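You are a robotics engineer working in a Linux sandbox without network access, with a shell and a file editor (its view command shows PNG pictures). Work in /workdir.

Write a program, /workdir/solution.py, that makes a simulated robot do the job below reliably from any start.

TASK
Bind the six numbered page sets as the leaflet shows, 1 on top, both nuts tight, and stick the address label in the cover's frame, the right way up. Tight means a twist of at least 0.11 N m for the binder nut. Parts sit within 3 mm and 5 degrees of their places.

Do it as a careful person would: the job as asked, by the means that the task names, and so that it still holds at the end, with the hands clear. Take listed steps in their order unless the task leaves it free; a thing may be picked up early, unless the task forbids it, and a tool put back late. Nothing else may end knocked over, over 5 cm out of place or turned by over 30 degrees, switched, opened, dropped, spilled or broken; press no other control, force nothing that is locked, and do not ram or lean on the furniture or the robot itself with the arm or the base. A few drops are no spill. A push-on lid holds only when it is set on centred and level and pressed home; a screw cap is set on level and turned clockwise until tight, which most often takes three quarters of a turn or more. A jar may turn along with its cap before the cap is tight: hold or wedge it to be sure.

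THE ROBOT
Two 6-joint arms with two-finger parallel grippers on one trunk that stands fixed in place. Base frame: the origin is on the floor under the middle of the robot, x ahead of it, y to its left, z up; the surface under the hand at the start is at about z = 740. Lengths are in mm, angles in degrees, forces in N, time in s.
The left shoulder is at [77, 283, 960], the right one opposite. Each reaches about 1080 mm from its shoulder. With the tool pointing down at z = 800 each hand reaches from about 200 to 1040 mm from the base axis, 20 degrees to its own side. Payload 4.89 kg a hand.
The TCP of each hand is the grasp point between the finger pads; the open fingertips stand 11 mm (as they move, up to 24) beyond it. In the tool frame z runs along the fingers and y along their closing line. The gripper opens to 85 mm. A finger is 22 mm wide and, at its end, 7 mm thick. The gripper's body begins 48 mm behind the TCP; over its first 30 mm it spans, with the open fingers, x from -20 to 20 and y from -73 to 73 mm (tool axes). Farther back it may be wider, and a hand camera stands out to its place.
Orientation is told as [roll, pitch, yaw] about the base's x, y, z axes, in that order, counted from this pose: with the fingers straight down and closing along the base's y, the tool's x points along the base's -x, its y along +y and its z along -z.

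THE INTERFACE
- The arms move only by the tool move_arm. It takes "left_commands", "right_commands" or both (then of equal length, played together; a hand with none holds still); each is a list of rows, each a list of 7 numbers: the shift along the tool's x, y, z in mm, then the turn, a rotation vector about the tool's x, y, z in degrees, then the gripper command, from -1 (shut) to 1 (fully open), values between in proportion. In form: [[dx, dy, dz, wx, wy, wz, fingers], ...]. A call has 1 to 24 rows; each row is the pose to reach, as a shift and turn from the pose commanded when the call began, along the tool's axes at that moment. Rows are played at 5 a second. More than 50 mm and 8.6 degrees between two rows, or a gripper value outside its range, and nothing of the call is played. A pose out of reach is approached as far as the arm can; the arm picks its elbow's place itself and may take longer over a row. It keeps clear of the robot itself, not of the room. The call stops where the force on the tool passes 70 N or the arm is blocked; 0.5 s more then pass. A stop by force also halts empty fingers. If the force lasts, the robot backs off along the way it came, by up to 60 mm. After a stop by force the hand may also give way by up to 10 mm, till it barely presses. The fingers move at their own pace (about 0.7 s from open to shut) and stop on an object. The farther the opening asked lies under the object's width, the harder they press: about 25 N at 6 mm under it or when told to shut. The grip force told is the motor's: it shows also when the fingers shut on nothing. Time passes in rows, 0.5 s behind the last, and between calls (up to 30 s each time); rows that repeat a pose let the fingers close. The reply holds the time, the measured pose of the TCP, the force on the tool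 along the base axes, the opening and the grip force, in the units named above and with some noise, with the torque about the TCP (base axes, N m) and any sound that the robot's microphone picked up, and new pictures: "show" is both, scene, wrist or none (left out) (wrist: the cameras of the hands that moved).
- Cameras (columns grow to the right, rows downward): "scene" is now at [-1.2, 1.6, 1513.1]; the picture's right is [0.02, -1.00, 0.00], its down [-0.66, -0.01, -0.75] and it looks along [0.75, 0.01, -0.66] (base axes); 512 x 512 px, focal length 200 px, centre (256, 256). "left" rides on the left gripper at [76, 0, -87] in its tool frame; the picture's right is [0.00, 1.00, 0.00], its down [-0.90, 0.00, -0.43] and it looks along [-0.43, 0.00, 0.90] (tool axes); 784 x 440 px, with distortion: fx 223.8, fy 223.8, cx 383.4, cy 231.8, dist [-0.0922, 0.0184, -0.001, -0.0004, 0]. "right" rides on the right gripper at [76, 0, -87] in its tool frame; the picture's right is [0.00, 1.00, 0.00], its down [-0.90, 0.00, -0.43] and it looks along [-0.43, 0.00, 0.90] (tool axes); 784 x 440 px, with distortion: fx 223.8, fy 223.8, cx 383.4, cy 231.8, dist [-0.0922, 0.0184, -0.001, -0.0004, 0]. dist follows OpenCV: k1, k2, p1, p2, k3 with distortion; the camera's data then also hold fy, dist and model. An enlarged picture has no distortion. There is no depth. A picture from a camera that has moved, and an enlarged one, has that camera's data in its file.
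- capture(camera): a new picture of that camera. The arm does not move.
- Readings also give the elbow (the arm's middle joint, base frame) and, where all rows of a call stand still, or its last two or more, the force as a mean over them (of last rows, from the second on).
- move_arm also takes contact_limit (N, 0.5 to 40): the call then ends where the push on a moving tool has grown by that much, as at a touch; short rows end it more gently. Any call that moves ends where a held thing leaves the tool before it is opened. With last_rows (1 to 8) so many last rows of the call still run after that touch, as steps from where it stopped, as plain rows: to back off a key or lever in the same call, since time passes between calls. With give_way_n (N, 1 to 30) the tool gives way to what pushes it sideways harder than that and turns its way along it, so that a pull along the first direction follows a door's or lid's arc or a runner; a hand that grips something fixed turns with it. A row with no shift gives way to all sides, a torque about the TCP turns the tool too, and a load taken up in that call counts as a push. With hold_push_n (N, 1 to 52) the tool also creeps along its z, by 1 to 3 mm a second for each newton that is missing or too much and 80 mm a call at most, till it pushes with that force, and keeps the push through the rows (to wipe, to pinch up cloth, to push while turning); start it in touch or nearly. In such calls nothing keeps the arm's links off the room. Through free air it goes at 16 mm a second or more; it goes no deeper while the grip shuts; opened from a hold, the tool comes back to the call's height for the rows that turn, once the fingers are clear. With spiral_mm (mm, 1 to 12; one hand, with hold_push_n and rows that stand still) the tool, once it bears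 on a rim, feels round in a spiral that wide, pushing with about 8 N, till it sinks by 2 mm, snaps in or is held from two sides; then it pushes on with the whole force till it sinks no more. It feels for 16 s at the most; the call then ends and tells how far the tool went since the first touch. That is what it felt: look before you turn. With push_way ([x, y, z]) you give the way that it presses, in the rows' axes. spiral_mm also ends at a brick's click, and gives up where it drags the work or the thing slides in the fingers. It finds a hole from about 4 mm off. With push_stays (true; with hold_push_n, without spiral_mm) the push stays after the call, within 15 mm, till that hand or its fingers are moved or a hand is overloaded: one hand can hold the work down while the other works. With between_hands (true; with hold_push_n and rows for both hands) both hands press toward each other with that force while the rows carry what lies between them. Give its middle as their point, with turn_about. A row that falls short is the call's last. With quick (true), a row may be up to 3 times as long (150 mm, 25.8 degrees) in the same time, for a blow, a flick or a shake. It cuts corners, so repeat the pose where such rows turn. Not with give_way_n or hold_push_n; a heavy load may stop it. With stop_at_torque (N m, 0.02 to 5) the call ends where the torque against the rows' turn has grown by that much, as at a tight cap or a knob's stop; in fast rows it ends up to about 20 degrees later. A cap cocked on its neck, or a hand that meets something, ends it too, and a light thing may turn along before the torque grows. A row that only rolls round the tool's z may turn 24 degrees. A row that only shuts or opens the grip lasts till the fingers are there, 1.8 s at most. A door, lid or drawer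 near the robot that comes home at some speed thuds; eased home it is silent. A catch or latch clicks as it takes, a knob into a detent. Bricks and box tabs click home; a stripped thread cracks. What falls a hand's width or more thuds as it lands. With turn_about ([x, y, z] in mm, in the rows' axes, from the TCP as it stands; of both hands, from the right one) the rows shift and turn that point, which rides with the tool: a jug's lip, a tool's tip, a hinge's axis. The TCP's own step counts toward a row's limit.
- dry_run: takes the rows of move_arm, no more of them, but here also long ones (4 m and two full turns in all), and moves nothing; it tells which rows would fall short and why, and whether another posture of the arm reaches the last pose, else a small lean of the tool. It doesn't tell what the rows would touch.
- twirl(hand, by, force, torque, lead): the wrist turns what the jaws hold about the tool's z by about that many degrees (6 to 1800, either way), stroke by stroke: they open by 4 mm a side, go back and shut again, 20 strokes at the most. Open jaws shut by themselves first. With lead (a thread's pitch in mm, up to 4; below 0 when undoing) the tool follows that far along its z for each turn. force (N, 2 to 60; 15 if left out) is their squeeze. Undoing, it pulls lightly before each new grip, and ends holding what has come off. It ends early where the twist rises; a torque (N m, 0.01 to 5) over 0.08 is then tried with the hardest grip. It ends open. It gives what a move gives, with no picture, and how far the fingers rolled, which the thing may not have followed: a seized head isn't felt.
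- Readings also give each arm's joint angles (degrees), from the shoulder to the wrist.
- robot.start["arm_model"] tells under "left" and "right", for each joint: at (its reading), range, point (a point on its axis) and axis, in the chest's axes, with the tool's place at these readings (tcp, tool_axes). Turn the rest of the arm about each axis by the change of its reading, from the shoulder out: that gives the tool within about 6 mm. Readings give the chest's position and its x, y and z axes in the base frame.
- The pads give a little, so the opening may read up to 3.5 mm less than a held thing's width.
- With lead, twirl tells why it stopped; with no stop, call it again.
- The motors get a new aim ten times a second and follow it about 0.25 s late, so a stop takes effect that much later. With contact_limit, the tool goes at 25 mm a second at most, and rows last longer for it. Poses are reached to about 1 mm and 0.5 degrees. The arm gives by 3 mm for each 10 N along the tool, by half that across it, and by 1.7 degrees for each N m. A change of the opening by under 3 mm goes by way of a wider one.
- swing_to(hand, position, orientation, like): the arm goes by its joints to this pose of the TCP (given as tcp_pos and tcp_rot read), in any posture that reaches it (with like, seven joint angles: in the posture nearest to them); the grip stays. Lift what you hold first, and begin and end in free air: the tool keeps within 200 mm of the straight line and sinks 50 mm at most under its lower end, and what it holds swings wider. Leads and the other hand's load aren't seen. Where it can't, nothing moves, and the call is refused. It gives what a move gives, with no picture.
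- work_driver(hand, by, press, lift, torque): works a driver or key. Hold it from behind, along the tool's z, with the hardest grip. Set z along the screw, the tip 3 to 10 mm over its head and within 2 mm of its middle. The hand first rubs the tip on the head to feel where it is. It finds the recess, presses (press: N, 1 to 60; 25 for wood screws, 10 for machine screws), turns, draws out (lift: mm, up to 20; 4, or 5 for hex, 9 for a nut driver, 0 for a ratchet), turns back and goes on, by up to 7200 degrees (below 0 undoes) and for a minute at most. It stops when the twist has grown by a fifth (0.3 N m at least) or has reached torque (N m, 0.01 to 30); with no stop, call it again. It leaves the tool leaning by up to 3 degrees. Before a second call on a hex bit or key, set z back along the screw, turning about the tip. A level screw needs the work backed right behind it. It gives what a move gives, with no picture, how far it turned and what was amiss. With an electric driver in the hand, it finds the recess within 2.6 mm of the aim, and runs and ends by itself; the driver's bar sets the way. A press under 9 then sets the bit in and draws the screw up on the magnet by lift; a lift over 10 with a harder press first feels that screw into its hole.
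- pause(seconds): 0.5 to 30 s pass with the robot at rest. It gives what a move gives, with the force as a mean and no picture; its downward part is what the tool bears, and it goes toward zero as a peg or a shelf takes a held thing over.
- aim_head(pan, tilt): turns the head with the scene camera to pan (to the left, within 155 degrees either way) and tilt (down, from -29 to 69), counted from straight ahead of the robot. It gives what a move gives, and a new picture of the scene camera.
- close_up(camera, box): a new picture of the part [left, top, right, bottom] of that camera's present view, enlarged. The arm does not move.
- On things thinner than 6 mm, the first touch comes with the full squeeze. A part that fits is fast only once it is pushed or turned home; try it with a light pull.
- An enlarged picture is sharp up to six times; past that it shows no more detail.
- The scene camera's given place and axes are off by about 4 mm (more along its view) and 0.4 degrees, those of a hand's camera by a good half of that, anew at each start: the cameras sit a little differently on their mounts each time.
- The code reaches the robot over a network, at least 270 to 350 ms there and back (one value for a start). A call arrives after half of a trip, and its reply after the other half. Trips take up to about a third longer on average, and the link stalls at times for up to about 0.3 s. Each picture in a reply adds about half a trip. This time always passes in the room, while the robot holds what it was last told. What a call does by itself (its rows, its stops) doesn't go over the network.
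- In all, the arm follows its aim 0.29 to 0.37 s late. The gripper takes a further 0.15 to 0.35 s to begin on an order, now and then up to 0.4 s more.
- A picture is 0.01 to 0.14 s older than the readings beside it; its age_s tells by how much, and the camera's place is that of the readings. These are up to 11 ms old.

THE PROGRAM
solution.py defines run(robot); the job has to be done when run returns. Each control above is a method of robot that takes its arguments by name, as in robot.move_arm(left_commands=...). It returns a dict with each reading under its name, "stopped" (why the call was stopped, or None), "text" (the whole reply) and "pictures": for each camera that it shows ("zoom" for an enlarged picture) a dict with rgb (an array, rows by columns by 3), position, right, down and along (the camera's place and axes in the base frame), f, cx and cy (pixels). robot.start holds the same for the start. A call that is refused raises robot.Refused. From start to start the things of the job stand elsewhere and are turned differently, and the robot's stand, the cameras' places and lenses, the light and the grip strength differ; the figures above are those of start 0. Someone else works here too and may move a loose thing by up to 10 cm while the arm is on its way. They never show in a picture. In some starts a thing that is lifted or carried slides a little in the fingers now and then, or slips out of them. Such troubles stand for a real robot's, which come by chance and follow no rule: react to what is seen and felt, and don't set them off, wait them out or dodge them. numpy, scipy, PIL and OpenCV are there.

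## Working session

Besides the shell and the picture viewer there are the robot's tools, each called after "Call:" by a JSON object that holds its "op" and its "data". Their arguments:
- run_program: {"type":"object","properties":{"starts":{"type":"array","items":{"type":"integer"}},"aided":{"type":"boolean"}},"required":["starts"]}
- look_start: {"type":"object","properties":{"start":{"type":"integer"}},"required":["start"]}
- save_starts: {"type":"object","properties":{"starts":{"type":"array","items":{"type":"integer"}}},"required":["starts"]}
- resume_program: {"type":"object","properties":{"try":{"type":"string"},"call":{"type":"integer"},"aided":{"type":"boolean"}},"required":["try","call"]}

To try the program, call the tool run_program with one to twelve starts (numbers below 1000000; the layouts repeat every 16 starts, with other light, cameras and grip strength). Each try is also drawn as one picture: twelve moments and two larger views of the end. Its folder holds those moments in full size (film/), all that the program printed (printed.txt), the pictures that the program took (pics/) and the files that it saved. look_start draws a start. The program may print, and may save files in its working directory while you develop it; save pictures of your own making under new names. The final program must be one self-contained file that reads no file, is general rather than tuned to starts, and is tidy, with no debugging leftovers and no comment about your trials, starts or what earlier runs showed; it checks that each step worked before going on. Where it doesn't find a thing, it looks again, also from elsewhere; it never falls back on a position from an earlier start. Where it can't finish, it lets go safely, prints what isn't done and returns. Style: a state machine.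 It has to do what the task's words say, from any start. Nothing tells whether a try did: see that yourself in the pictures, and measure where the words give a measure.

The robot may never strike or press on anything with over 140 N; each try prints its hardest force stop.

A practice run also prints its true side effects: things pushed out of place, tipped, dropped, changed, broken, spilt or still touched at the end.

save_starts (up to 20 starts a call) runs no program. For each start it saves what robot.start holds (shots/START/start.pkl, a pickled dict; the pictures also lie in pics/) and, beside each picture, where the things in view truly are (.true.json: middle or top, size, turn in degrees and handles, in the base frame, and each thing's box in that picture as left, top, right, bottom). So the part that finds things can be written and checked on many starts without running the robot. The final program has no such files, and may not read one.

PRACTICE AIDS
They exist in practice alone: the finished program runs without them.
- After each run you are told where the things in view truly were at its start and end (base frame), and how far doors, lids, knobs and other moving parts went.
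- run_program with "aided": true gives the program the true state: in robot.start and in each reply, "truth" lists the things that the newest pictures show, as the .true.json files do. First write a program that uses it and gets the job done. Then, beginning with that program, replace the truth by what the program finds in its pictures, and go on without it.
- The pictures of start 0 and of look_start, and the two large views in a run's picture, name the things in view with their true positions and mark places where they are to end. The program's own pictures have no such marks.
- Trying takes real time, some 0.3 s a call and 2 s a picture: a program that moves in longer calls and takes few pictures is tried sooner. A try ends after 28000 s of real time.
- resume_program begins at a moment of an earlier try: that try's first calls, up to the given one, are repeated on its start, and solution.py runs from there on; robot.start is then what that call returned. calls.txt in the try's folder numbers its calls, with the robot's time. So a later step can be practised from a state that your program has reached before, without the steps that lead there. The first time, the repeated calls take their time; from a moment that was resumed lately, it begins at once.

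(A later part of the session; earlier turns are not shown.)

```bash
cd /workdir; python3 - <<'E'
import re
for run,a,b in(('034_start3',366,402),('034_start7',296,310),('034_start0',245,259)):
    n=0; nut=None; bar=None; rows=[]
    for l in open(f'runs/{run}/log.txt'):
        m=re.match(r'(\d+) \S+ [lr] (\d+) \[(.*?)\] \[(.*?)\] F \[(.*?)\] T \[(.*?)\] w (\S+) ?(.{0,4})',l)
        if m: n=int(m[1]); rows.append([n,m[2],m[3].split(', ')[2],m[4].split(', ')[2],m[5].replace(', ',' '),m[6].split(', ')[2],m[7],m[8]]) if a<=n<=b else 0
        elif rows and a<=n<=b and 'T binder nut' in l: rows[-1].append('nut'+l.split('nut')[1].split('[')[0].replace(', ',' ').replace('.0',''))
    print(run)
    for r in rows: print(*r)
E
```

```text
034_start3
366 2 854.3 95.0 -0.4 -0.2 0.5 0.04 23.7 
367 24 853.7 -0.7 0.4 -0.3 -0.2 -0.12 22.0 stop nut (871 41 835) 156 0  nut (871 -39 835) 75 0 
368 4 853.6 -6.3 -0.1 0.5 0.5 0.07 22.0  nut (871 41 835) 151 0 
369 18 853.6 -11.7 -0.3 -0.5 -0.8 -0.15 22.0 stop nut (871 40 835) 146 0  nut (870 -40 835) 75 0 
370 4 853.6 -17.3 1.2 -2.4 -0.1 0.11 22.0  nut (871 40 835) 141 0 
371 16 853.4 -19.1 -0.6 1.2 1.0 -0.21 22.0 stop nut (871 41 835) 138 0 
372 4 853.3 -24.5 0.2 -1.4 -0.5 0.11 22.6  nut (871 40 835) 134 0 
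373 15 853.0 -25.8 0.1 -0.5 -0.4 -0.2 22.0 stop nut (871 40 835) 131 0 
374 4 853.1 -30.8 -0.2 -3.1 0.3 0.21 22.4  nut (871 40 835) 128 0  nut (870 -40 835) 74 0 
375 4 853.2 -36.9 -1.2 -3.5 -0.1 0.2 22.4  nut (871 40 835) 123 0 
376 4 853.1 -42.7 0.3 -3.5 0.4 0.19 22.4  nut (871 40 835) 118 0 
377 4 853.0 -48.8 -0.2 -2.5 0.1 0.17 22.8  nut (871 40 835) 117 0 
378 4 852.8 -55.0 -1.2 -1.1 0.5 0.13 23.7  nut (871 40 835) 116 0 
379 4 853.2 -61.0 0.2 -2.3 0.2 0.13 23.8  nut (872 40 835) 117 1  nut (871 -40 835) 75 1 
380 4 853.6 -67.1 0.5 0.7 0.1 0.06 23.8  nut (871 40 836) 116 1  nut (870 -40 836) 75 1 
381 10 852.3 -86.7 -0.4 1.1 -0.2 -0.17 22.0 stop nut (871 39 835) 116 0  nut (870 -41 835) 74 0 
382 4 854.0 -91.9 0.3 1.3 -0.4 0.26 22.8  nut (871 38 836) 115 1  nut (869 -41 836) 74 1 
383 4 854.2 -97.9 1.4 -0.9 0.3 0.1 23.3  nut (870 38 836) 114 1  nut (868 -41 836) 74 1 
384 6 853.6 -99.7 0.4 0.1 -0.8 -0.04 23.4 stop nut (871 39 836) 114 1 
385 4 853.5 -105.1 -0.5 -0.5 0.2 0.13 23.4  nut (871 38 836) 114 1 
386 4 853.0 -111.1 1.6 0.1 -0.4 0.08 24.1  nut (871 38 835) 114 0  nut (868 -41 835) 74 0 
387 5 852.5 -135.2 0.2 -1.0 0.5 -0.09 22.3 stop nut (869 39 835) 114 0  nut (866 -41 835) 74 0 
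388 4 853.2 -140.5 1.6 1.0 -1.5 0.17 23.0  nut (868 38 835) 114 1  nut (866 -41 835) 74 1 
389 2 853.1 -141.0 0.0 -0.2 -0.6 0.01 37.7  nut (869 39 834) 113 0 
390 13 853.3 94.9 0.5 -0.5 0.4 -0.06 37.7 
391 2 853.4 94.8 -0.7 -1.1 0.7 -0.03 22.6  nut (871 39 834) 114 0  nut (869 -41 834) 74 0 
392 24 852.9 90.9 -0.9 1.1 0.1 -0.19 22.1 stop nut (871 39 835) 114 0  nut (869 -41 835) 74 0 
393 4 852.9 85.6 0.5 -0.6 -2.6 0.17 23.1  nut (871 38 835) 113 0 
394 4 853.1 79.5 -1.6 -0.5 -1.7 0.11 23.0  nut (868 -42 835) 74 0 
395 4 854.1 73.5 -1.0 0.1 -0.6 0.12 23.4  nut (871 38 836) 113 1  nut (868 -42 836) 74 1 
396 4 854.1 67.5 -1.3 0.9 0.6 0.06 24.0 
397 4 854.1 61.3 -1.0 0.3 0.0 0.04 23.7  nut (871 38 836) 112 1 
398 4 854.2 55.1 -0.8 -0.3 0.9 0.0 23.0  nut (870 39 836) 113 1 
399 24 853.5 44.4 -0.7 1.2 -0.2 -0.09 21.9 stop nut (869 39 836) 113 1  nut (867 -41 836) 74 1 
400 4 853.8 38.7 0.1 -2.9 -0.8 0.16 22.9  nut (870 39 836) 112 1 
401 4 854.7 32.7 2.5 -0.8 -0.1 0.13 23.7  nut (869 38 837) 112 1  nut (866 -41 837) 74 1 
402 2 853.7 32.7 -0.4 0.4 -0.2 -0.01 38.3  nut (869 39 834) 112 0  nut (867 -41 835) 74 0 
034_start7
296 8 855.6 87.9 -0.1 0.5 -0.5 0.03 38.5 
297 2 855.7 87.9 -0.2 1.2 0.9 0.0 23.6 
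298 15 855.4 -32.0 0.0 -1.1 0.0 0.09 23.6  nut (872 10 835) -85 0 
299 2 855.4 -32.0 -0.2 -0.4 -0.5 -0.01 37.6 
300 8 855.2 87.9 -0.6 -0.1 0.0 -0.01 37.6 
301 2 855.3 87.9 1.6 0.9 0.9 -0.04 23.8 
302 15 855.1 62.2 0.2 0.0 -0.7 -0.14 22.5 stop nut (872 10 835) -96 0 
303 4 855.0 56.8 -1.6 2.0 0.3 0.03 22.5  nut (872 9 835) -101 0 
304 12 855.1 44.6 1.4 0.1 0.1 -0.13 22.1 stop nut (872 9 835) -113 0 
305 4 855.1 39.8 -1.2 0.1 -0.1 0.11 22.1  nut (873 9 835) -118 0 
306 4 855.1 32.5 -3.2 -0.3 0.0 0.13 22.6  nut (873 9 835) -124 0 
307 4 855.1 26.6 -0.1 0.2 2.6 0.12 22.6  nut (873 9 835) -130 0 
308 4 855.1 20.4 -0.1 0.2 2.4 0.2 22.6  nut (873 9 835) -136 0 
309 4 854.9 14.6 -1.2 0.5 1.0 0.19 22.6  nut (873 9 835) -141 0 
310 2 854.9 14.5 -0.1 0.4 0.4 -0.01 38.3  nut (873 9 835) -142 0 
034_start0
245 13 853.2 145.2 -0.3 0.1 0.1 0.03 38.2 
246 2 853.3 145.2 -0.3 -0.3 0.9 0.0 22.3  nut (872 -40 835) -101 0 
247 24 853.3 129.3 0.8 -0.5 -0.3 -0.13 22.3 stop nut (872 -40 835) -117 0 
248 4 853.2 123.7 -1.6 -0.2 0.4 0.07 22.3  nut (872 -40 835) -123 0 
249 24 853.2 115.1 0.0 0.6 0.0 -0.14 22.3 stop nut (872 -40 835) -131 0 
250 4 853.2 110.4 -0.6 0.4 -0.3 0.1 22.3  nut (872 -40 835) -136 0 
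251 24 853.2 107.7 -0.6 1.3 -0.6 -0.17 21.8 stop nut (872 -39 835) -139 0 
252 4 853.3 103.4 -0.5 -0.6 0.1 0.12 21.8  nut (871 -41 835) -144 0 
253 24 853.1 99.9 0.0 1.8 0.2 -0.25 21.8 stop nut (871 -39 835) -147 0 
254 4 853.0 95.0 -1.8 -0.7 0.5 0.18 21.8  nut (871 -41 835) -152 0 
255 4 853.0 89.0 -1.7 -0.2 -0.4 0.19 21.8  nut (871 -41 835) -158 0 
256 4 853.5 83.0 -1.7 0.0 -1.2 0.14 22.1  nut (872 -40 835) -164 0 
257 4 853.5 77.2 -2.1 -0.6 0.6 0.25 22.1  nut (871 -40 835) -169 0 
258 4 853.3 69.9 -2.3 -0.6 -0.4 0.28 22.1  nut (872 -40 835) -176 0 
259 2 853.3 69.3 -0.5 0.2 0.5 -0.01 38.5 
```

```bash
cd /workdir; for r in 0 3 7; do echo "-- $r"; grep -v "      T" runs/034_start$r/log.txt | awk '/== thread_sheet/{on=1; printf "\n"} /== check_sheet/{on=0} on&&/# posts/{sp=$NF} on&&/# settled/{s=$0; getline; sub(/.*settled /,"",s); match($0,/F \[[^]]*\] T \[[^]]*\]/); printf "%s sp%.1f %s | ", s, sp, substr($0,RSTART,RLENGTH)}' | sed 's/, / /g; s/  */ /g'; echo; done; grep -h "stopped in row" runs/034_start0/log.txt | head -1 | cut -c100-; grep -h -A1 "sunk -0.4" runs/034_start0/log.txt | cut -c1-300
```

```text
-- 0

[0.15 0.32 0.16] sp80.1 F [-0.2 -0.3 -0.8] T [0.0 0.04 0.0] | 
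[ 0.32 -0.06 0.38] sp79.6 F [-0.9 0.0 -0.4] T [0.03 -0.01 0.02] | 
[-0.14 0.52 -0.28] sp80.0 F [-0.8 0.2 -0.2] T [0.01 0.03 0.0] | 
[ 0.49 0.1 -0.9 ] sp79.6 F [-0.2 0.0 -1.0] T [0.02 0.03 -0.02] | 
[0.29 0.3 0.54] sp80.0 F [-0.3 -0.1 -0.6] T [0.06 0.04 -0.04] | 
[-0.28 -0.49 -0.05] sp80.1 F [-2.3 0.0 0.6] T [-0.01 0.02 0.02] | 
[-0.51 -0.21 -0.22] sp80.1 F [-0.5 -0.2 -0.6] T [-0.02 0.07 -0.03] | 
-- 3

[-0.53 -0.08 0.11] sp80.0 F [0.2 0.4 -0.5] T [0.0 0.04 -0.04] | 
[-0.59 0.36 0.26] sp79.4 F [0.5 0.3 -0.6] T [0.0 0.05 -0.01] | 
[ 0.55 0.12 -0.65] sp79.7 F [-0.1 0.5 -1.1] T [0.01 0.07 0.06] | 
[ 0.05 -0.13 -0.69] sp79.2 F [-0.8 0.0 -0.8] T [-0.02 0.07 0.0] | 
[ 0.39 -0.44 0.97] sp80.0 F [0.4 0.1 -1.9] T [0.03 0.05 0.0] | 
[-0.33 -0.49 -0.59] sp80.0 F [-3.3 -0.6 3.1] T [0.12 -0.26 -0.01] | [ 0.29 -0.06 -0.69] sp80.1 F [-2.8 0.8 1.8] T [0.01 -0.24 0.05] | [ 3.37 0.53 -5.22] sp79.9 F [-58.0 14.1 22.1] T [0.11 0.13 0.16] | 
[0.53 0.23 0.3 ] sp80.0 F [0.0 -1.1 -1.0] T [-0.01 0.06 0.03] | 
[-0.35 -0.28 -1.03] sp79.9 F [0.2 -0.4 0.5] T [-0.02 0.03 -0.01] | 
-- 7

[ 0.13 -0.23 0.45] sp80.1 F [0.5 0.8 -1.0] T [0.0 0.07 0.01] | 
[-0.3 0.12 0.14] sp79.5 F [0.1 0.1 -0.1] T [0.02 0.04 -0.03] | 
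[-0.55 0.15 0.69] sp79.8 F [-3.0 0.2 0.6] T [-0.04 0.02 -0.04] | 
[0.27 0.1 0.74] sp79.5 F [-0.2 -0.7 -0.4] T [0.01 0.06 -0.03] | 
[-0. 0.46 0.14] sp80.2 F [-2.5 -0.2 -0.4] T [-0.01 0.04 0.05] | 
[ 0.07 -0.06 -0.71] sp79.8 F [-4.3 0.0 1.2] T [-0.06 -0.19 -0.05] | [-0.83 -0.08 -3.13] sp79.7 F [-24.7 2.8 7.9] T [0.03 -0.21 0.09] | [-0.18 0.84 -4.7 ] sp80.2 F [-25.6 -4.0 10.6] T [-0.04 -0.32 -0.01] | [-1.67 2.46 -3.73] sp80.0 F [-22.7 0.5 10.2] T [0.04 -0.45 0.01] | [ 0.13 -0.32 -0.8 ] sp80.1 F [-2.2 -2.0 4.9] T [0.05 -0.58 -0.04] | [-0.25 -0.38 0.53] sp79.8 F [-2.6 1.0 1.4] T [-0.02 -0.06 0.02] | 
[-0.45 -0.06 0.77] sp79.9 F [-1.0 0.7 -0.3] T [-0.02 0.0 0.02] | 
0 stopped in row 4 (right hand): the force on the tool changed by as much as was asked; the commanded pose now l
   # sunk -0.401 [-0.47 -1.11 17.1 ]
165 349.4 r 3 [870.7, -3.3, 847.8] [0.0, 24.7, -90.3] F [0.5, 0.1, 0.5] T [-0.01, -0.03, -0.07] w 18.0 stopped in row 3 (right hand): it sank and bears again, or is held from two sides; the commanded pose is now t
```

```bash
cd /workdir; ls; wc -l src/*; cat mk.sh; cat src/a_base.py
```

```text
dev
mk.sh
pics
runs
shots
solution.py
src
start0
  230 src/a_base.py
  271 src/b_vision.py
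  191 src/c_rig.py
  685 src/d_job.py
   58 src/z_dev.py
 1435 total
#!/bin/bash
# mk.sh [run_folder call]  -> dev build, optionally resuming
cd /workdir; cat src/a_base.py src/b_vision.py src/c_rig.py src/d_job.py src/z_dev.py > solution.py
if [ -n "$1" ]; then L=$(grep "^$2 " runs/$1/states.txt | tail -1 | cut -d' ' -f2-); echo "RESUME = ($2, $L)" >> solution.py; fi
python3 -c "import ast;ast.parse(open('/workdir/solution.py').read())"
"""Bind six numbered page sets in a post binder and stick the address label on its cover.

Lengths are in mm, angles in degrees, forces in N and torques in N m, all in the base frame.
"""
import itertools
import math
from collections import Counter, namedtuple

import cv2
import numpy as np
from scipy.optimize import least_squares
from scipy.spatial.transform import Rotation

X, Y, Z = np.eye(3)
LEFT, RIGHT = "left", "right"

# The robot.
SHOULDER = {LEFT: np.array([60.0, 420.0, 960.0]), RIGHT: np.array([60.0, -420.0, 960.0])}
WRIST_ASIDE = {LEFT: -134.0, RIGHT: 134.0}
ARM_LENGTH = 817.0
ARM_FOLDED = 290.0
SPIN_LIMIT = 171.0
FINGERS_DOWN = np.diag([-1.0, 1.0, -1.0])
FINGERTIP = 23.5                    # beyond the TCP, with the fingers nearly shut
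CAMERA_AT = np.array([76.0, 0.0, -87.0])
CAMERA_AXES = np.array([[0.0, -0.9026, -0.4305], [1.0, 0.0, 0.0], [0.0, -0.4305, 0.9026]])
WATCHING = (-150, 240, 30)          # spin, distance and least tilt of a hand that watches the posts

# Heights at the workplace, and the parts' sizes.
TABLE = 740.0
TABLE_EDGE = 272.0                  # in front of the posts
BACK_COVER = 802.0
POST_RIM = 834.3                    # where a post's rounded tip begins
POST_TOP = 836.0
POST_BEHIND = 62.0                  # from the binder's middle
POST_ASIDE = 40.0
SHEET_THICK = 2.45
SHEET_DEPTH = 148.0
HOLE_INSET = 12.0
COVER_TOP = 819.3
FRAME_AHEAD = 78.0                  # from the posts
SLOT_PITCH, SLOT_RISE, FIRST_SLOT_TOP = 34.0, 4.0, 896.0
TAB_HEIGHT = 18.0
BAR_THICK, BAR_WIDTH = 9.0, 18.0
NUT_THICK, NUT_WIDTH = 13.0, 24.0
NUT_START = 833.0                   # a nut's underside where the thread begins
THREAD_PITCH = 0.8
LABEL_ON_FEEDER = 815.0
TIGHT = 0.18                        # well over the 0.11 asked for

# The sheets in the leaflet's order. Colours are the log ratios red/green and blue/green
# and the log brightness over the table's.
Sheet = namedtuple("Sheet", "name tab_aside colour")
SHEETS = (
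    Sheet("page set 6", -87.5, (0.20, 0.27, 0.55)),
    Sheet("page set 5", -52.5, (-0.21, 0.20, 0.55)),
    Sheet("page set 4", -17.5, (-0.22, -0.32, 0.45)),
    Sheet("page set 3", 17.5, (0.10, -0.63, 0.45)),
    Sheet("page set 2", 52.5, (0.31, -0.53, 0.40)),
    Sheet("page set 1", 87.5, (0.52, -0.11, 0.25)),
    Sheet("front cover", None, (-0.20, 0.27, -0.45)),
)


class Setback(Exception):
    """A step did not work out."""


# ---------------------------------------------------------------- geometry

def vec(*values):
    return np.array(values, float)


def norm(vector):
    return float(np.linalg.norm(vector))


def turn(axis, degrees):
    return Rotation.from_rotvec(axis * math.radians(degrees)).as_matrix()


def turn_vector(matrix):
    return np.degrees(Rotation.from_matrix(matrix).as_rotvec())


def bearing(vector):
    return math.degrees(math.atan2(vector[1], vector[0]))


def polyline(corners, step=20.0):
    return [point for a, b in zip(corners, corners[1:]) for point in np.linspace(a, b, int(norm(b - a) / step) + 2)]


class Pose(namedtuple("Pose", "p R")):
    """A position and the three axes, as columns, of a hand or a thing."""

    def __matmul__(self, other):
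        return Pose(self.p + self.R @ other.p, self.R @ other.R)

    def inverse(self):
        return Pose(-self.R.T @ self.p, self.R.T)

    def at(self, *local):
        return self.p + self.R @ local

    def moved(self, shift):
        return Pose(self.p + shift, self.R)

    def at_height(self, z):
        return self.moved((z - self.p[2]) * Z)

    @property
    def yaw(self):
        return bearing(self.R[:, 0])


def level(x=0.0, y=0.0, z=0.0, yaw=0.0):
    return Pose(vec(x, y, z), turn(Z, yaw))


def tool_axes(heading, tilt, spin):
    """Fingers tilted from straight down toward heading; spin 0 puts the camera on the underside."""
    return turn(Z, heading) @ turn(Y, -tilt) @ turn(Z, spin) @ FINGERS_DOWN


def other(hand):
    return LEFT if hand == RIGHT else RIGHT


def outward(hand, point):
    return bearing(point - SHOULDER[hand])


def posture(hand, pose):
    """The reach that the arm has to spare at this pose, and the angle of its last joint."""
    wrist = pose.at(0, 0, -242) - SHOULDER[hand]
    aside = WRIST_ASIDE[hand]
    swing = math.atan2(wrist[1], wrist[0]) - math.asin(aside / max(norm(wrist[:2]), 200))
    across = vec(-math.sin(swing), math.cos(swing), 0)
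    link = np.cross(across, pose.R[:, 2])
    link /= norm(link)
    spare = ARM_LENGTH - norm(wrist + 100 * link - aside * across)
    return spare, -bearing(pose.R.T @ link)


def reachable(hand, pose, spare=4.0):
    reach, spin = posture(hand, pose)
    return spare <= reach <= ARM_LENGTH - ARM_FOLDED and abs(spin) <= SPIN_LIMIT


def within_reach(hand, pose):
    """The pose, drawn toward the shoulder as far as the arm needs."""
    inward = -turn(Z, outward(hand, pose.p)) @ X
    for _ in range(4):
        pose = pose.moved(inward * max(0.0, 10 - posture(hand, pose)[0]))
    return pose


def between(hand, start, end, step=45.0):
    """Rows from start to end, going the way round that the last joint allows."""
    spin_a, spin_b = posture(hand, start)[1], posture(hand, end)[1]
    unspun = start.R @ turn(Z, -spin_a)
    swing = turn_vector(unspun.T @ end.R @ turn(Z, -spin_b))
    angle = norm(swing + (spin_b - spin_a) * Z)
    count = max(1, math.ceil(norm(end.p - start.p) / step), math.ceil(angle / 8.3))
    return [Pose(start.p + (end.p - start.p) * t,
                 unspun @ turn(swing, t) @ turn(Z, spin_a + (spin_b - spin_a) * t))
            for t in np.arange(1, count + 1) / count]


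def route(hand, start, ways, step=45.0):
    return [row for a, b in zip([start, *ways], ways) for row in between(hand, a, b, step)]


def hand_spheres(opening):
    """The hand's shape as rows of x, y, z and radius in the tool frame."""
    pad = opening / 2
    knuckle = vec(pad + 25, -27 - pad ** 2 / 140)
    elbow = vec(55.5 + pad / 4, -63.5 - pad / 2)
    finger = [(x, pad + 4, z, 4) for x in (-7, 7) for z in (19, 8, -3)]
    finger += [(x, y, z, 7) for x in (-7, 7) for y, z in ((pad + 9, -16), knuckle, (knuckle + elbow) / 2, elbow)]
    finger.append((0, 22, -62, 22))
    body = [(0, 0, z, 42) for z in range(-105, -280, -35)] + [(81, 0, -97, 31), (48, 0, -110, 22)]
    return np.array(finger + [(x, -y, z, r) for x, y, z, r in finger] + body, float)


class Box(namedtuple("Box", "pose half")):
    """An obstacle."""

    def gap(self, centres, radii):
        beyond = np.abs((centres - self.pose.p) @ self.pose.R) - self.half
        distance = np.linalg.norm(beyond.clip(0), axis=1) + beyond.max(axis=1).clip(None, 0)
        return float((distance - radii).min())


def block(pose, back, front, aside, top, bottom=TABLE):
    """An upright obstacle, measured from a pose."""
    middle = (pose @ level((back + front) / 2)).at_height((bottom + top) / 2)
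    return Box(middle, vec((back - front) / 2, aside, (top - bottom) / 2))


def clearance(poses, spheres, boxes):
    """The smallest gap between a hand at these poses and the obstacles or the table."""
    centres = np.vstack([pose.p + spheres[:, :3] @ pose.R.T for pose in poses])
    radii = np.tile(spheres[:, 3], len(poses))
    over_table = (centres[:, 2] - radii - TABLE)[radii > 10].min(initial=99)
    return min([over_table] + [box.gap(centres, radii) for box in boxes])


def pinch(tilt, spin):
    """The hand's pose for holding a flat part, counted from the middle of the part's underside."""
    axes = tool_axes(0, tilt, spin)
    tip = vec(min(6, tilt / 4), 0, 1.8 + 11 * math.sin(math.radians(tilt)))
    return Pose(tip - FINGERTIP * axes[:, 2], axes)


def pressing(point, axes):
    """The hand's pose with the lowest edge of its shut fingertips at a point."""
    lowest = -np.sign(axes[2].round(2)) * (11, 7, 0) + FINGERTIP * Z
    return Pose(point - axes @ lowest, axes)


def corridor(hand, pose, way=Z):
    """Poses that lead from a grasp into free air: first along a way, then up."""
    out = pose.moved(55 * way / way[2])
    higher = [within_reach(hand, out.at_height(pose.p[2] + rise)) for rise in (105, 150)]
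    return [pose, pose.moved(20 * way), within_reach(hand, out), *higher]
```

```bash
cd /workdir; cat src/b_vision.py
```

```text
# ---------------------------------------------------------------- pictures

class Picture:
    """An undistorted picture as white-balanced log colours, with its camera's pose."""

    def __init__(self, data, mount, usual):
        axes = np.column_stack([data["right"], data["down"], data["along"]])
        self.camera = Pose(np.array(data["position"], float), axes) @ mount
        self.focal, self.centre = data["f"], vec(data["cx"], data["cy"])
        colours = log_colours(data)
        cast = (usual[2] - usual[0]) / 2
        self.colours = colours - np.float32([-cast, 0, cast]) - table_colour(colours, usual).mean()

    def flat(self, plane, a, b):
        """The colours at the points a, b of a plane, and whether the picture shows them."""
        points = plane.p + a[..., None] * plane.R[:, 0] + b[..., None] * plane.R[:, 1]
        local = (points - self.camera.p) @ self.camera.R
        pixels = self.centre - 0.5 + self.focal * local[..., :2] / local[..., 2:].clip(1)
        shown = ((pixels >= 0) & (pixels < self.colours.shape[1::-1])).all(axis=-1)
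        colours = cv2.remap(self.colours, pixels.clip(-9, 9999).astype(np.float32), None,
                            cv2.INTER_LINEAR, borderMode=cv2.BORDER_REPLICATE)
        return colours, shown

    def ray(self, point, origin, normal):
        """Where the line of sight through a point meets another plane."""
        way = point - self.camera.p
        return self.camera.p + way * ((origin - self.camera.p) @ normal) / (way @ normal)


def log_colours(data):
    return np.log(data["rgb"].astype(np.float32) + 10)


def table_like(colours):
    green = colours[..., 1] - (colours[..., 0] + colours[..., 2]) / 2
    return ((green - 0.06) / 0.1).clip(0, 1)


def table_colour(colours, usual=np.float32([4.2, 4.4, 4.2])):
    """The colour of the dark green table in a picture, or the usual one if too little of it shows."""
    table = colours[(table_like(colours) > 0.9) & (colours[..., 1] < usual[1] + 0.35)]
    return np.median(table, axis=0) if len(table) > 500 else usual


def untinted(colours):
    return ((0.35 - np.abs(colours[..., 2] - colours[..., 0])) / 0.2).clip(0, 1)


def pale_on_table(colours, res):
    table = table_like(colours)
    return (1 - table) * untinted(colours) * (colours[..., 0] / 0.35).clip(0, 1) - table


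def grey_on_table(colours, res):
    table = table_like(colours)
    return (1 - table) * untinted(colours) - table


def bright(colours, res):
    return (colours[..., 0] / 0.5 - 0.3).clip(0, 1)


def blue_on_orange(colours, res):
    return (colours[..., 2] - colours[..., 0]).clip(-0.5, 0.4)


def redness(colours, res):
    return colours[..., 0]


def spots(colours, res):
    """How much each point differs from the surface around it."""
    coded = (colours * 70 + 128).clip(0, 255).astype(np.uint8)
    around = (cv2.medianBlur(coded, int(7.5 / res) * 2 + 1) - np.float32(127.5)) / 70
    return np.linalg.norm(cv2.GaussianBlur(colours, (0, 0), 1) - around, axis=-1).clip(0, 0.4) / 0.4


def standing_out(colours, res):
    """How much each point differs from the colour on the near side, with shadows counting less."""
    change = colours - np.median(colours[:, :colours.shape[1] // 2], axis=(0, 1))
    shade = change.mean(axis=-1, keepdims=True)
    return (np.linalg.norm(change - 0.8 * shade, axis=-1) / 0.12 - 0.25).clip(0, 1)


def likeness(colours, colour):
    red = colours[..., 0] - colours[..., 1] - colour[0]
    blue = colours[..., 2] - colours[..., 1] - colour[1]
    bright = colours.mean(axis=-1) - colour[2]
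    return np.exp(-(red ** 2 + blue ** 2) / 0.03 - bright ** 2 / 0.5)


def rim(distance, width):
    """Weights that compare a band inside an outline with a band outside it."""
    return -distance * np.exp(-distance ** 2 / (2 * width ** 2))


def rectangle(a, b, half_a, half_b):
    return np.maximum(np.abs(a) - half_a, np.abs(b) - half_b)


def island(distance, shore):
    """Weights that compare all of a thing with the ground around it, leaving out its sides."""
    return (distance < 0) - 1.0 * ((distance > shore) & (distance < shore + 10))


def leaflet_foot(a, b):
    return rim(rectangle(a - 100, b, 100, 210), 12) * (a < 60)


def frame_line(a, b):
    off = rectangle(a, b, 39.4, 56.4) / 1.2
    return (1 - off ** 2) * np.exp(-off ** 2 / 2)


def label_far_left(a, b):
    return rim(rectangle(a, b, 34, 50), 1.2) * (a > -20) * (b > -30)


# What to look for: a feature of the colours, weights over the thing's outline,
# half the size of that pattern, and the size of a cell.
Shape = namedtuple("Shape", "feature weights half res")
BINDER = Shape(blue_on_orange, lambda a, b: rim(rectangle(a, b, 76, 107), 5), (90, 120), 3.0)
LEAFLET = Shape(pale_on_table, leaflet_foot, (60, 240), 6.0)
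BAR = Shape(pale_on_table, lambda a, b: island(rectangle(a, b, 73, 8), 8), (92, 27), 2.0)
NUT = Shape(grey_on_table, lambda a, b: island(np.hypot(a, b) - 11, 7), (29, 29), 2.0)
BAR_ON_COVER = Shape(redness, lambda a, b: rim(rectangle(a, b, 75, 9), 1.5), (80, 14), 0.7)
LABEL = Shape(bright, lambda a, b: island(rectangle(a, b, 33, 49), 3), (47, 63), 3.0)
LABEL_EDGES = Shape(redness, lambda a, b: rim(rectangle(a, b, 34, 50), 1.0), (37, 53), 0.4)
LABEL_CORNER = Shape(redness, label_far_left, (38, 54), 0.4)
FRAME = Shape(redness, frame_line, (44, 61), 0.4)
HOLE_PAIR = Shape(spots, lambda a, b: rim(np.hypot(a, np.abs(b) - POST_ASIDE) - 3.4, 1.0), (7, 47), 0.5)
POST_PAIR = Shape(redness, lambda a, b: rim(np.hypot(a, np.abs(b) - POST_ASIDE) - 2.5, 1.2), (7, 47), 0.5)
HOLE = Shape(spots, lambda a, b: rim(np.hypot(a, b) - 3.4, 0.35), (8, 8), 0.15)
NUT_HOLE = Shape(spots, lambda a, b: rim(np.hypot(a, b) - 3.0, 0.4), (8, 8), 0.15)

Hit = namedtuple("Hit", "score pose")


def lying(sheet):
    """The shape of a sheet that lies flat, and so in brighter light than in the rack."""
    return Shape(lambda colours, res: likeness(colours, np.add(sheet.colour, (0, 0, 0.3))),
                 lambda a, b: rim(rectangle(a, b, SHEET_DEPTH / 2, 105.5), 2.5), (82, 113), 1.0)


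def grid(half, res):
    return np.meshgrid(*[np.arange(-n, n + 1) * res for n in np.ceil(np.array(half) / res)])


def summit(scores):
    """The highest cell of a map, to a fraction of a cell, counted from the map's middle."""
    row, column = np.unravel_index(scores.argmax(), scores.shape)
    place = []
    for line, k in ((scores[row], column), (scores[:, column], row)):
        bend = line[k - 1] - 2 * line[k] + line[k + 1] if 0 < k < len(line) - 1 else 0
        place.append(k - (len(line) - 1) / 2 + ((line[k - 1] - line[k + 1]) / (2 * bend) if bend else 0))
    return vec(*place), (row, column)


def find(picture, shape, plane, reach, angles=(0,), count=1):
    """The best places for a shape that lies in a plane, within reach of the plane's origin."""
    half = np.max([np.abs(turn(Z, angle)[:2, :2]) @ shape.half for angle in angles], axis=0)
    colours, shown = picture.flat(plane, *grid(half + reach, shape.res))
    feature = shape.feature(colours, shape.res)
    feature = np.where(shown, feature, np.median(feature)).astype(np.float32)
    a, b = grid(half, shape.res)
    maps = []
    for angle in np.radians(angles):
        cos, sin = math.cos(angle), math.sin(angle)
        weights = shape.weights(a * cos + b * sin, b * cos - a * sin)
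        weights /= np.where(weights > 0, weights.clip(0).sum(), (-weights).clip(0).sum())
        maps.append(cv2.matchTemplate(feature, weights.astype(np.float32), cv2.TM_CCORR))
    best, which = np.max(maps, axis=0), np.argmax(maps, axis=0)
    hits = []
    for _ in range(count):
        place, cell = summit(best)
        hits.append(Hit(float(best[cell]), plane @ level(*place * shape.res, 0, angles[which[cell]])))
        cv2.circle(best, (int(cell[1]), int(cell[0])), int(min(shape.half) / shape.res), -1.0, -1)
    return hits


def span(limit, step):
    return np.arange(-limit, limit + step / 2, step)


def pair_pose(first, second, normal):
    """The pose midway between two holes or posts, with y from the first to the second."""
    along = (second - first) / norm(second - first)
    return Pose((first + second) / 2, np.column_stack([np.cross(along, normal), along, normal]))


def find_holes(picture, plane, reach, turned):
    """The pose of a part's two holes in its upper face, or None."""
    rough = find(picture, HOLE_PAIR, plane, reach, span(turned, 1))[0].pose
    holes = [find(picture, HOLE, rough @ level(0, side * POST_ASIDE), 2.5)[0] for side in (-1, 1)]
    spacing = norm(holes[1].pose.p - holes[0].pose.p)
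    if min(hole.score for hole in holes) > 0.15 and abs(spacing - 2 * POST_ASIDE) < 4:
        return pair_pose(holes[0].pose.p, holes[1].pose.p, plane.R[:, 2])
    return None


def find_post_tip(picture, guess, reach):
    """The tip of a post, or None."""
    foot = guess.R.T @ (picture.ray(guess.p - 8 * Z, guess.p, Z) - guess.p)

    def outline(a, b):
        share = ((a * foot[0] + b * foot[1]) / (foot @ foot + 1e-9)).clip(0, 1)
        distance = np.hypot(a - share * foot[0], b - share * foot[1]) - 2.5
        return rim(distance, 0.35) * np.where(share < 0.99, 1, 0.2)

    tip = find(picture, Shape(standing_out, outline, (8, 8), 0.15), guess, reach)[0]
    return tip.pose.p if tip.score > 0.2 else None


def find_post_tips(picture, posts, reach=4):
    """The tips of the right and the left post, or None."""
    tips = [find_post_tip(picture, posts @ level(0, side * POST_ASIDE), reach) for side in (-1, 1)]
    if all(tip is not None for tip in tips) and abs(norm(tips[1] - tips[0]) - 2 * POST_ASIDE) < 4:
        return tips
    return None


def find_rack(picture, around, reach):
    """The pose of the rack's first slot and the slot of each sheet, read from the tabs; or None."""
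    res = 2.0
    a, b = grid(reach, res)

    def evidence(sheet, slot):
        tab = sheet.tab_aside is not None
        height = FIRST_SLOT_TOP + slot * SLOT_RISE + (TAB_HEIGHT / 2 if tab else -6)
        plane = around.at_height(height) @ level(slot * SLOT_PITCH, sheet.tab_aside if tab else 0)
        colours, shown = picture.flat(plane, a, b)
        match = np.float32(likeness(colours, sheet.colour) * shown)
        return cv2.GaussianBlur(match, (0, 0), 4, sigmaY=5, borderType=cv2.BORDER_CONSTANT)

    maps = np.array([[evidence(sheet, slot) for slot in range(len(SHEETS))] for sheet in SHEETS])
    _, (row, column) = summit(np.log(maps.max(axis=1) + 0.02).sum(axis=0))
    scores = maps[:, :, row, column]
    slots = [int(slot) for slot in scores[:-1].argmax(axis=1)]
    slots += [slot for slot in range(len(SHEETS)) if slot not in slots]
    if len(slots) != len(SHEETS) or scores[range(len(SHEETS)), slots].min() < 0.12:
        return None
    near = np.hypot(a - a[row, column], b - b[row, column]) < 12
    model = np.array([(slot * SLOT_PITCH, sheet.tab_aside) for sheet, slot in zip(SHEETS[:-1], slots)])
    seen = model + [summit(maps[k, slot] * near)[0] * res for k, slot in enumerate(slots[:-1])]
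    fit = least_squares(lambda v: (model @ turn(Z, v[2])[:2, :2].T + v[:2] - seen).ravel(),
                        [a[row, column], b[row, column], 0], loss="soft_l1").x
    return around @ level(fit[0], fit[1], 0, fit[2]), slots


def fit_mount(sightings, posts):
    """A hand camera's offset on its mount and the posts' pose, from views of the posts' tips."""
    def unpack(v):
        return Pose(v[:3], turn(v[3:6], 1)), posts @ level(v[6], v[7], 0, v[8])

    def misfit(v):
        mount, true_posts = unpack(v)
        errors = []
        for camera, tips in sightings:
            true_camera = camera @ mount
            for side, tip in zip((-1, 1), tips):
                way = true_camera.R @ camera.R.T @ (tip - camera.p)
                seen = true_camera.p + way * (POST_RIM - true_camera.p[2]) / way[2]
                errors += list((seen - true_posts.at(0, side * POST_ASIDE, 0))[:2] / 0.15)
        return np.r_[errors, v[:3] / 2, v[3:6] / 0.25]

    fit = least_squares(misfit, np.zeros(9))
    if np.abs(fit.fun[:-6]).max() > 7:
        raise Setback("the views of the posts disagree")
    return unpack(fit.x)
```

```bash
cd /workdir; cat src/c_rig.py
```

```text
# ---------------------------------------------------------------- arms and cameras

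class Rig:
    """The robot's controls in terms of poses, with what is known to stand in the way."""

    def __init__(self, robot):
        self.robot = robot
        self.now = robot.start
        self.lens = dict(robot.start["pictures"])
        self.table = {camera: table_colour(log_colours(data)) for camera, data in self.lens.items()}
        self.mount = {"scene": level(), LEFT: level(), RIGHT: level()}
        self.opening = {LEFT: 85.0, RIGHT: 85.0}
        self.aim = {hand: self.pose(hand) for hand in (LEFT, RIGHT)}    # the commanded poses
        self.obstacles = {}

    def call(self, control, **arguments):
        try:
            self.now = {**self.now, **getattr(self.robot, control)(**arguments)}
        except self.robot.Refused as refusal:
            raise Setback(f"{control} was refused: {refusal}") from refusal
        return self.now

    def pose(self, hand):
        axes = Rotation.from_euler("xyz", self.now[hand + "_tcp_rot"], degrees=True).as_matrix()
        return Pose(vec(*self.now[hand + "_tcp_pos"]), axes @ FINGERS_DOWN)

    def width(self, hand):
        return self.now[hand + "_width"]

    def force(self, hand):
        return vec(*self.now[hand + "_contact_force"])

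    def torque(self, hand, about):
        lever = (self.pose(hand).p - about) / 1000
        return vec(*self.now[hand + "_ft_torque"]) + np.cross(lever, self.force(hand))

    def play(self, hand, poses, **options):
        """Pass through poses that are a row apart. Returns why the arm stopped early, or None."""
        for first in range(0, len(poses), 24):
            batch = poses[first:first + 24]
            steps = [self.aim[hand].inverse() @ pose for pose in batch]
            rows = [[float(v) for v in (*step.p, *turn_vector(step.R), self.opening[hand] / 42.5 - 1)]
                    for step in steps]
            stopped = self.call("move_arm", **{hand + "_commands": rows}, **options)["stopped"]
            self.aim[hand] = self.pose(hand) if stopped or not self.arrived(hand, batch[-1]) else batch[-1]
            if stopped:
                return stopped
            if norm(self.aim[hand].p - batch[-1].p) > 15:
                raise Setback(f"the {hand} arm fell short")
        return None

    def arrived(self, hand, goal):
        miss = goal.inverse() @ self.pose(hand)
        return norm(miss.p) < 2.5 and norm(turn_vector(miss.R)) < 1.2

    def follow(self, hand, poses, **options):
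        """Pass through poses where nothing should stop the arm."""
        stopped = self.play(hand, poses, **options)
        if stopped:
            raise Setback(stopped)

    def move(self, hand, *ways, step=45.0, rest=0):
        self.follow(hand, route(hand, self.aim[hand], ways, step) + [ways[-1]] * rest)

    def shift(self, hand, by, **options):
        self.move(hand, self.aim[hand].moved(by), **options)

    def touch(self, hand, goal, limit, step=3.0):
        """Move gently toward a goal until something is met. Returns the way left then, else None."""
        start = self.aim[hand]
        if not self.play(hand, route(hand, start, [goal], step), contact_limit=limit):
            return None
        way = goal.p - start.p
        share = (self.pose(hand).p - start.p) @ way / (way @ way)
        self.aim[hand] = Pose(start.p + share * way, start.R @ turn(turn_vector(start.R.T @ goal.R), share))
        return (1 - share) * norm(way)

    def lower(self, hand, depth, limit, step=3.0):
        return self.touch(hand, self.aim[hand].moved(-depth * Z), limit, step)

    def settle(self, hand, goal, point):
        """Go to a pose, making up for the arm's sideways error at a point of the tool frame."""
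        self.move(hand, goal)
        for _ in range(3):
            error = (goal.at(*point) - self.pose(hand).at(*point)) * (1, 1, 0)
            if norm(error) < 0.6:
                break
            self.shift(hand, error)
        NOTE("settled", goal.at(*point) - self.pose(hand).at(*point))

    def pushing(self, hand, force):
        """The options for a call in which the hand keeps pushing straight down."""
        return {"hold_push_n": force, "push_way": [float(v) for v in -self.aim[hand].R[2]]}

    def wipe(self, hand, ways, force):
        """Slide the hand along a surface that it presses on."""
        rows = [self.aim[hand]] * 2 + route(hand, self.aim[hand], ways, 6)
        for first in range(0, len(rows), 24):
            self.follow(hand, rows[first:first + 24], **self.pushing(hand, force))

    def feel_for_hole(self, hand):
        self.play(hand, [self.aim[hand]] * 3, spiral_mm=4, **self.pushing(hand, 6))
        NOTE(self.now["text"][-400:])
        self.aim[hand] = self.pose(hand)

    def fingers(self, hand, opening):
        self.opening[hand] = opening
        self.call("move_arm", **{hand + "_commands": [[0, 0, 0, 0, 0, 0, opening / 42.5 - 1]] * 2})
        return self.width(hand)

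    def room(self, poses, opening, load=()):
        """The clearance of a hand at these poses; load holds spheres for what it carries."""
        return clearance(poses, np.vstack([hand_spheres(opening), *load]), self.obstacles.values())

    def travel(self, hand, goal, load=()):
        """Go to a pose by the simplest way that keeps clear of the obstacles."""
        start, home = self.aim[hand], self.home(hand)

        def raised(pose, height, back=0.0):
            return within_reach(hand, pose.at_height(max(pose.p[2], height)).moved(-back * X))

        def spare(ways):
            return self.room(route(hand, start, ways, 30), self.opening[hand], load)

        choices = [[goal]] + [[raised(start, height, back), raised(goal, height, back), goal]
                              for height, back in ((930, 0), (1000, 60), (1080, 150))]
        choices.append([raised(start, 1080, 150), home, raised(goal, 1080, 150), goal])
        wanted = min(25, self.room([start, goal], self.opening[hand], load) - 2)
        ways = max(choices, key=lambda ways: min(wanted, spare(ways)))
        self.move(hand, *[within_reach(hand, row) for row in route(hand, start, ways, 40)[:-1]], goal)

    def home(self, hand):
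        """Where a hand waits, out of the other's way and of the head camera's view."""
        return Pose(vec(560, SHOULDER[hand][1], 1220), tool_axes(0, 0, 0))

    def park(self, *hands):
        for hand in hands:
            if norm(self.pose(hand).p - self.home(hand).p) > 20:
                self.travel(hand, self.home(hand))

    def withdraw(self, hand):
        """Let go, and draw the hand back along its fingers and up into free air."""
        if self.pose(hand).p[2] < 940:
            if self.opening[hand] == 0 and self.width(hand) > 0.6:
                self.fingers(hand, self.width(hand) + 12)
            start = self.aim[hand]
            back = within_reach(hand, start @ level(z=-45))
            self.move(hand, back, within_reach(hand, back.moved(70 * Z)), step=15)

    def viewpoint(self, hand, point, spin, distance, least_tilt):
        """A pose from which the hand's camera looks at a point."""
        sight = CAMERA_AXES @ vec(0, -0.087, 0.996)
        for farther, tilt in itertools.product((0, 40, 80, 160), range(least_tilt, 60, 3)):
            axes = tool_axes(outward(hand, point), tilt, spin)
            pose = Pose(point - axes @ (CAMERA_AT + (distance + farther) * sight), axes)
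            if reachable(hand, pose, 15) and self.room([pose], 85) > 15:
                return pose
        return None

    def visit(self, hand, point, *view):
        """Bring a hand, open, to look at a point, with the other one out of the way. Returns whether it could."""
        pose = self.viewpoint(hand, point, *view)
        if pose:
            self.park(other(hand))
            self.opening[hand] = 85.0
            self.travel(hand, pose)
        return pose is not None

    def aim_head(self, pan, tilt):
        self.lens["scene"] = self.call("aim_head", pan=pan, tilt=tilt)["pictures"]["scene"]

    def look(self, camera, point, radius):
        """An enlarged picture of what lies within a radius of a point."""
        lens = self.lens[camera]
        if camera == "scene":
            eye = Pose(vec(*lens["position"]), np.column_stack([lens["right"], lens["down"], lens["along"]]))
        else:
            eye = self.pose(camera) @ Pose(CAMERA_AT, CAMERA_AXES)
        local = eye.inverse().at(*point)
        slope = local[:2] / local[2]
        k1, k2 = lens.get("dist", (0, 0))[:2]
        square = min(slope @ slope, 3.0)
        middle = vec(lens["cx"], lens["cy"]) + lens["f"] * slope * (1 + k1 * square + k2 * square ** 2)
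        size = vec(*lens["rgb"].shape[1::-1])
        half = size * np.clip(lens["f"] * radius / local[2] / size[1], 1 / 12, 0.498)
        middle = middle.clip(half, size - half)
        box = [int(round(v)) for v in (*(middle - half), *(middle + half))]
        data = self.call("close_up", camera=camera, box=box)["pictures"]["zoom"]
        return Picture(data, self.mount[camera], self.table[camera])
```

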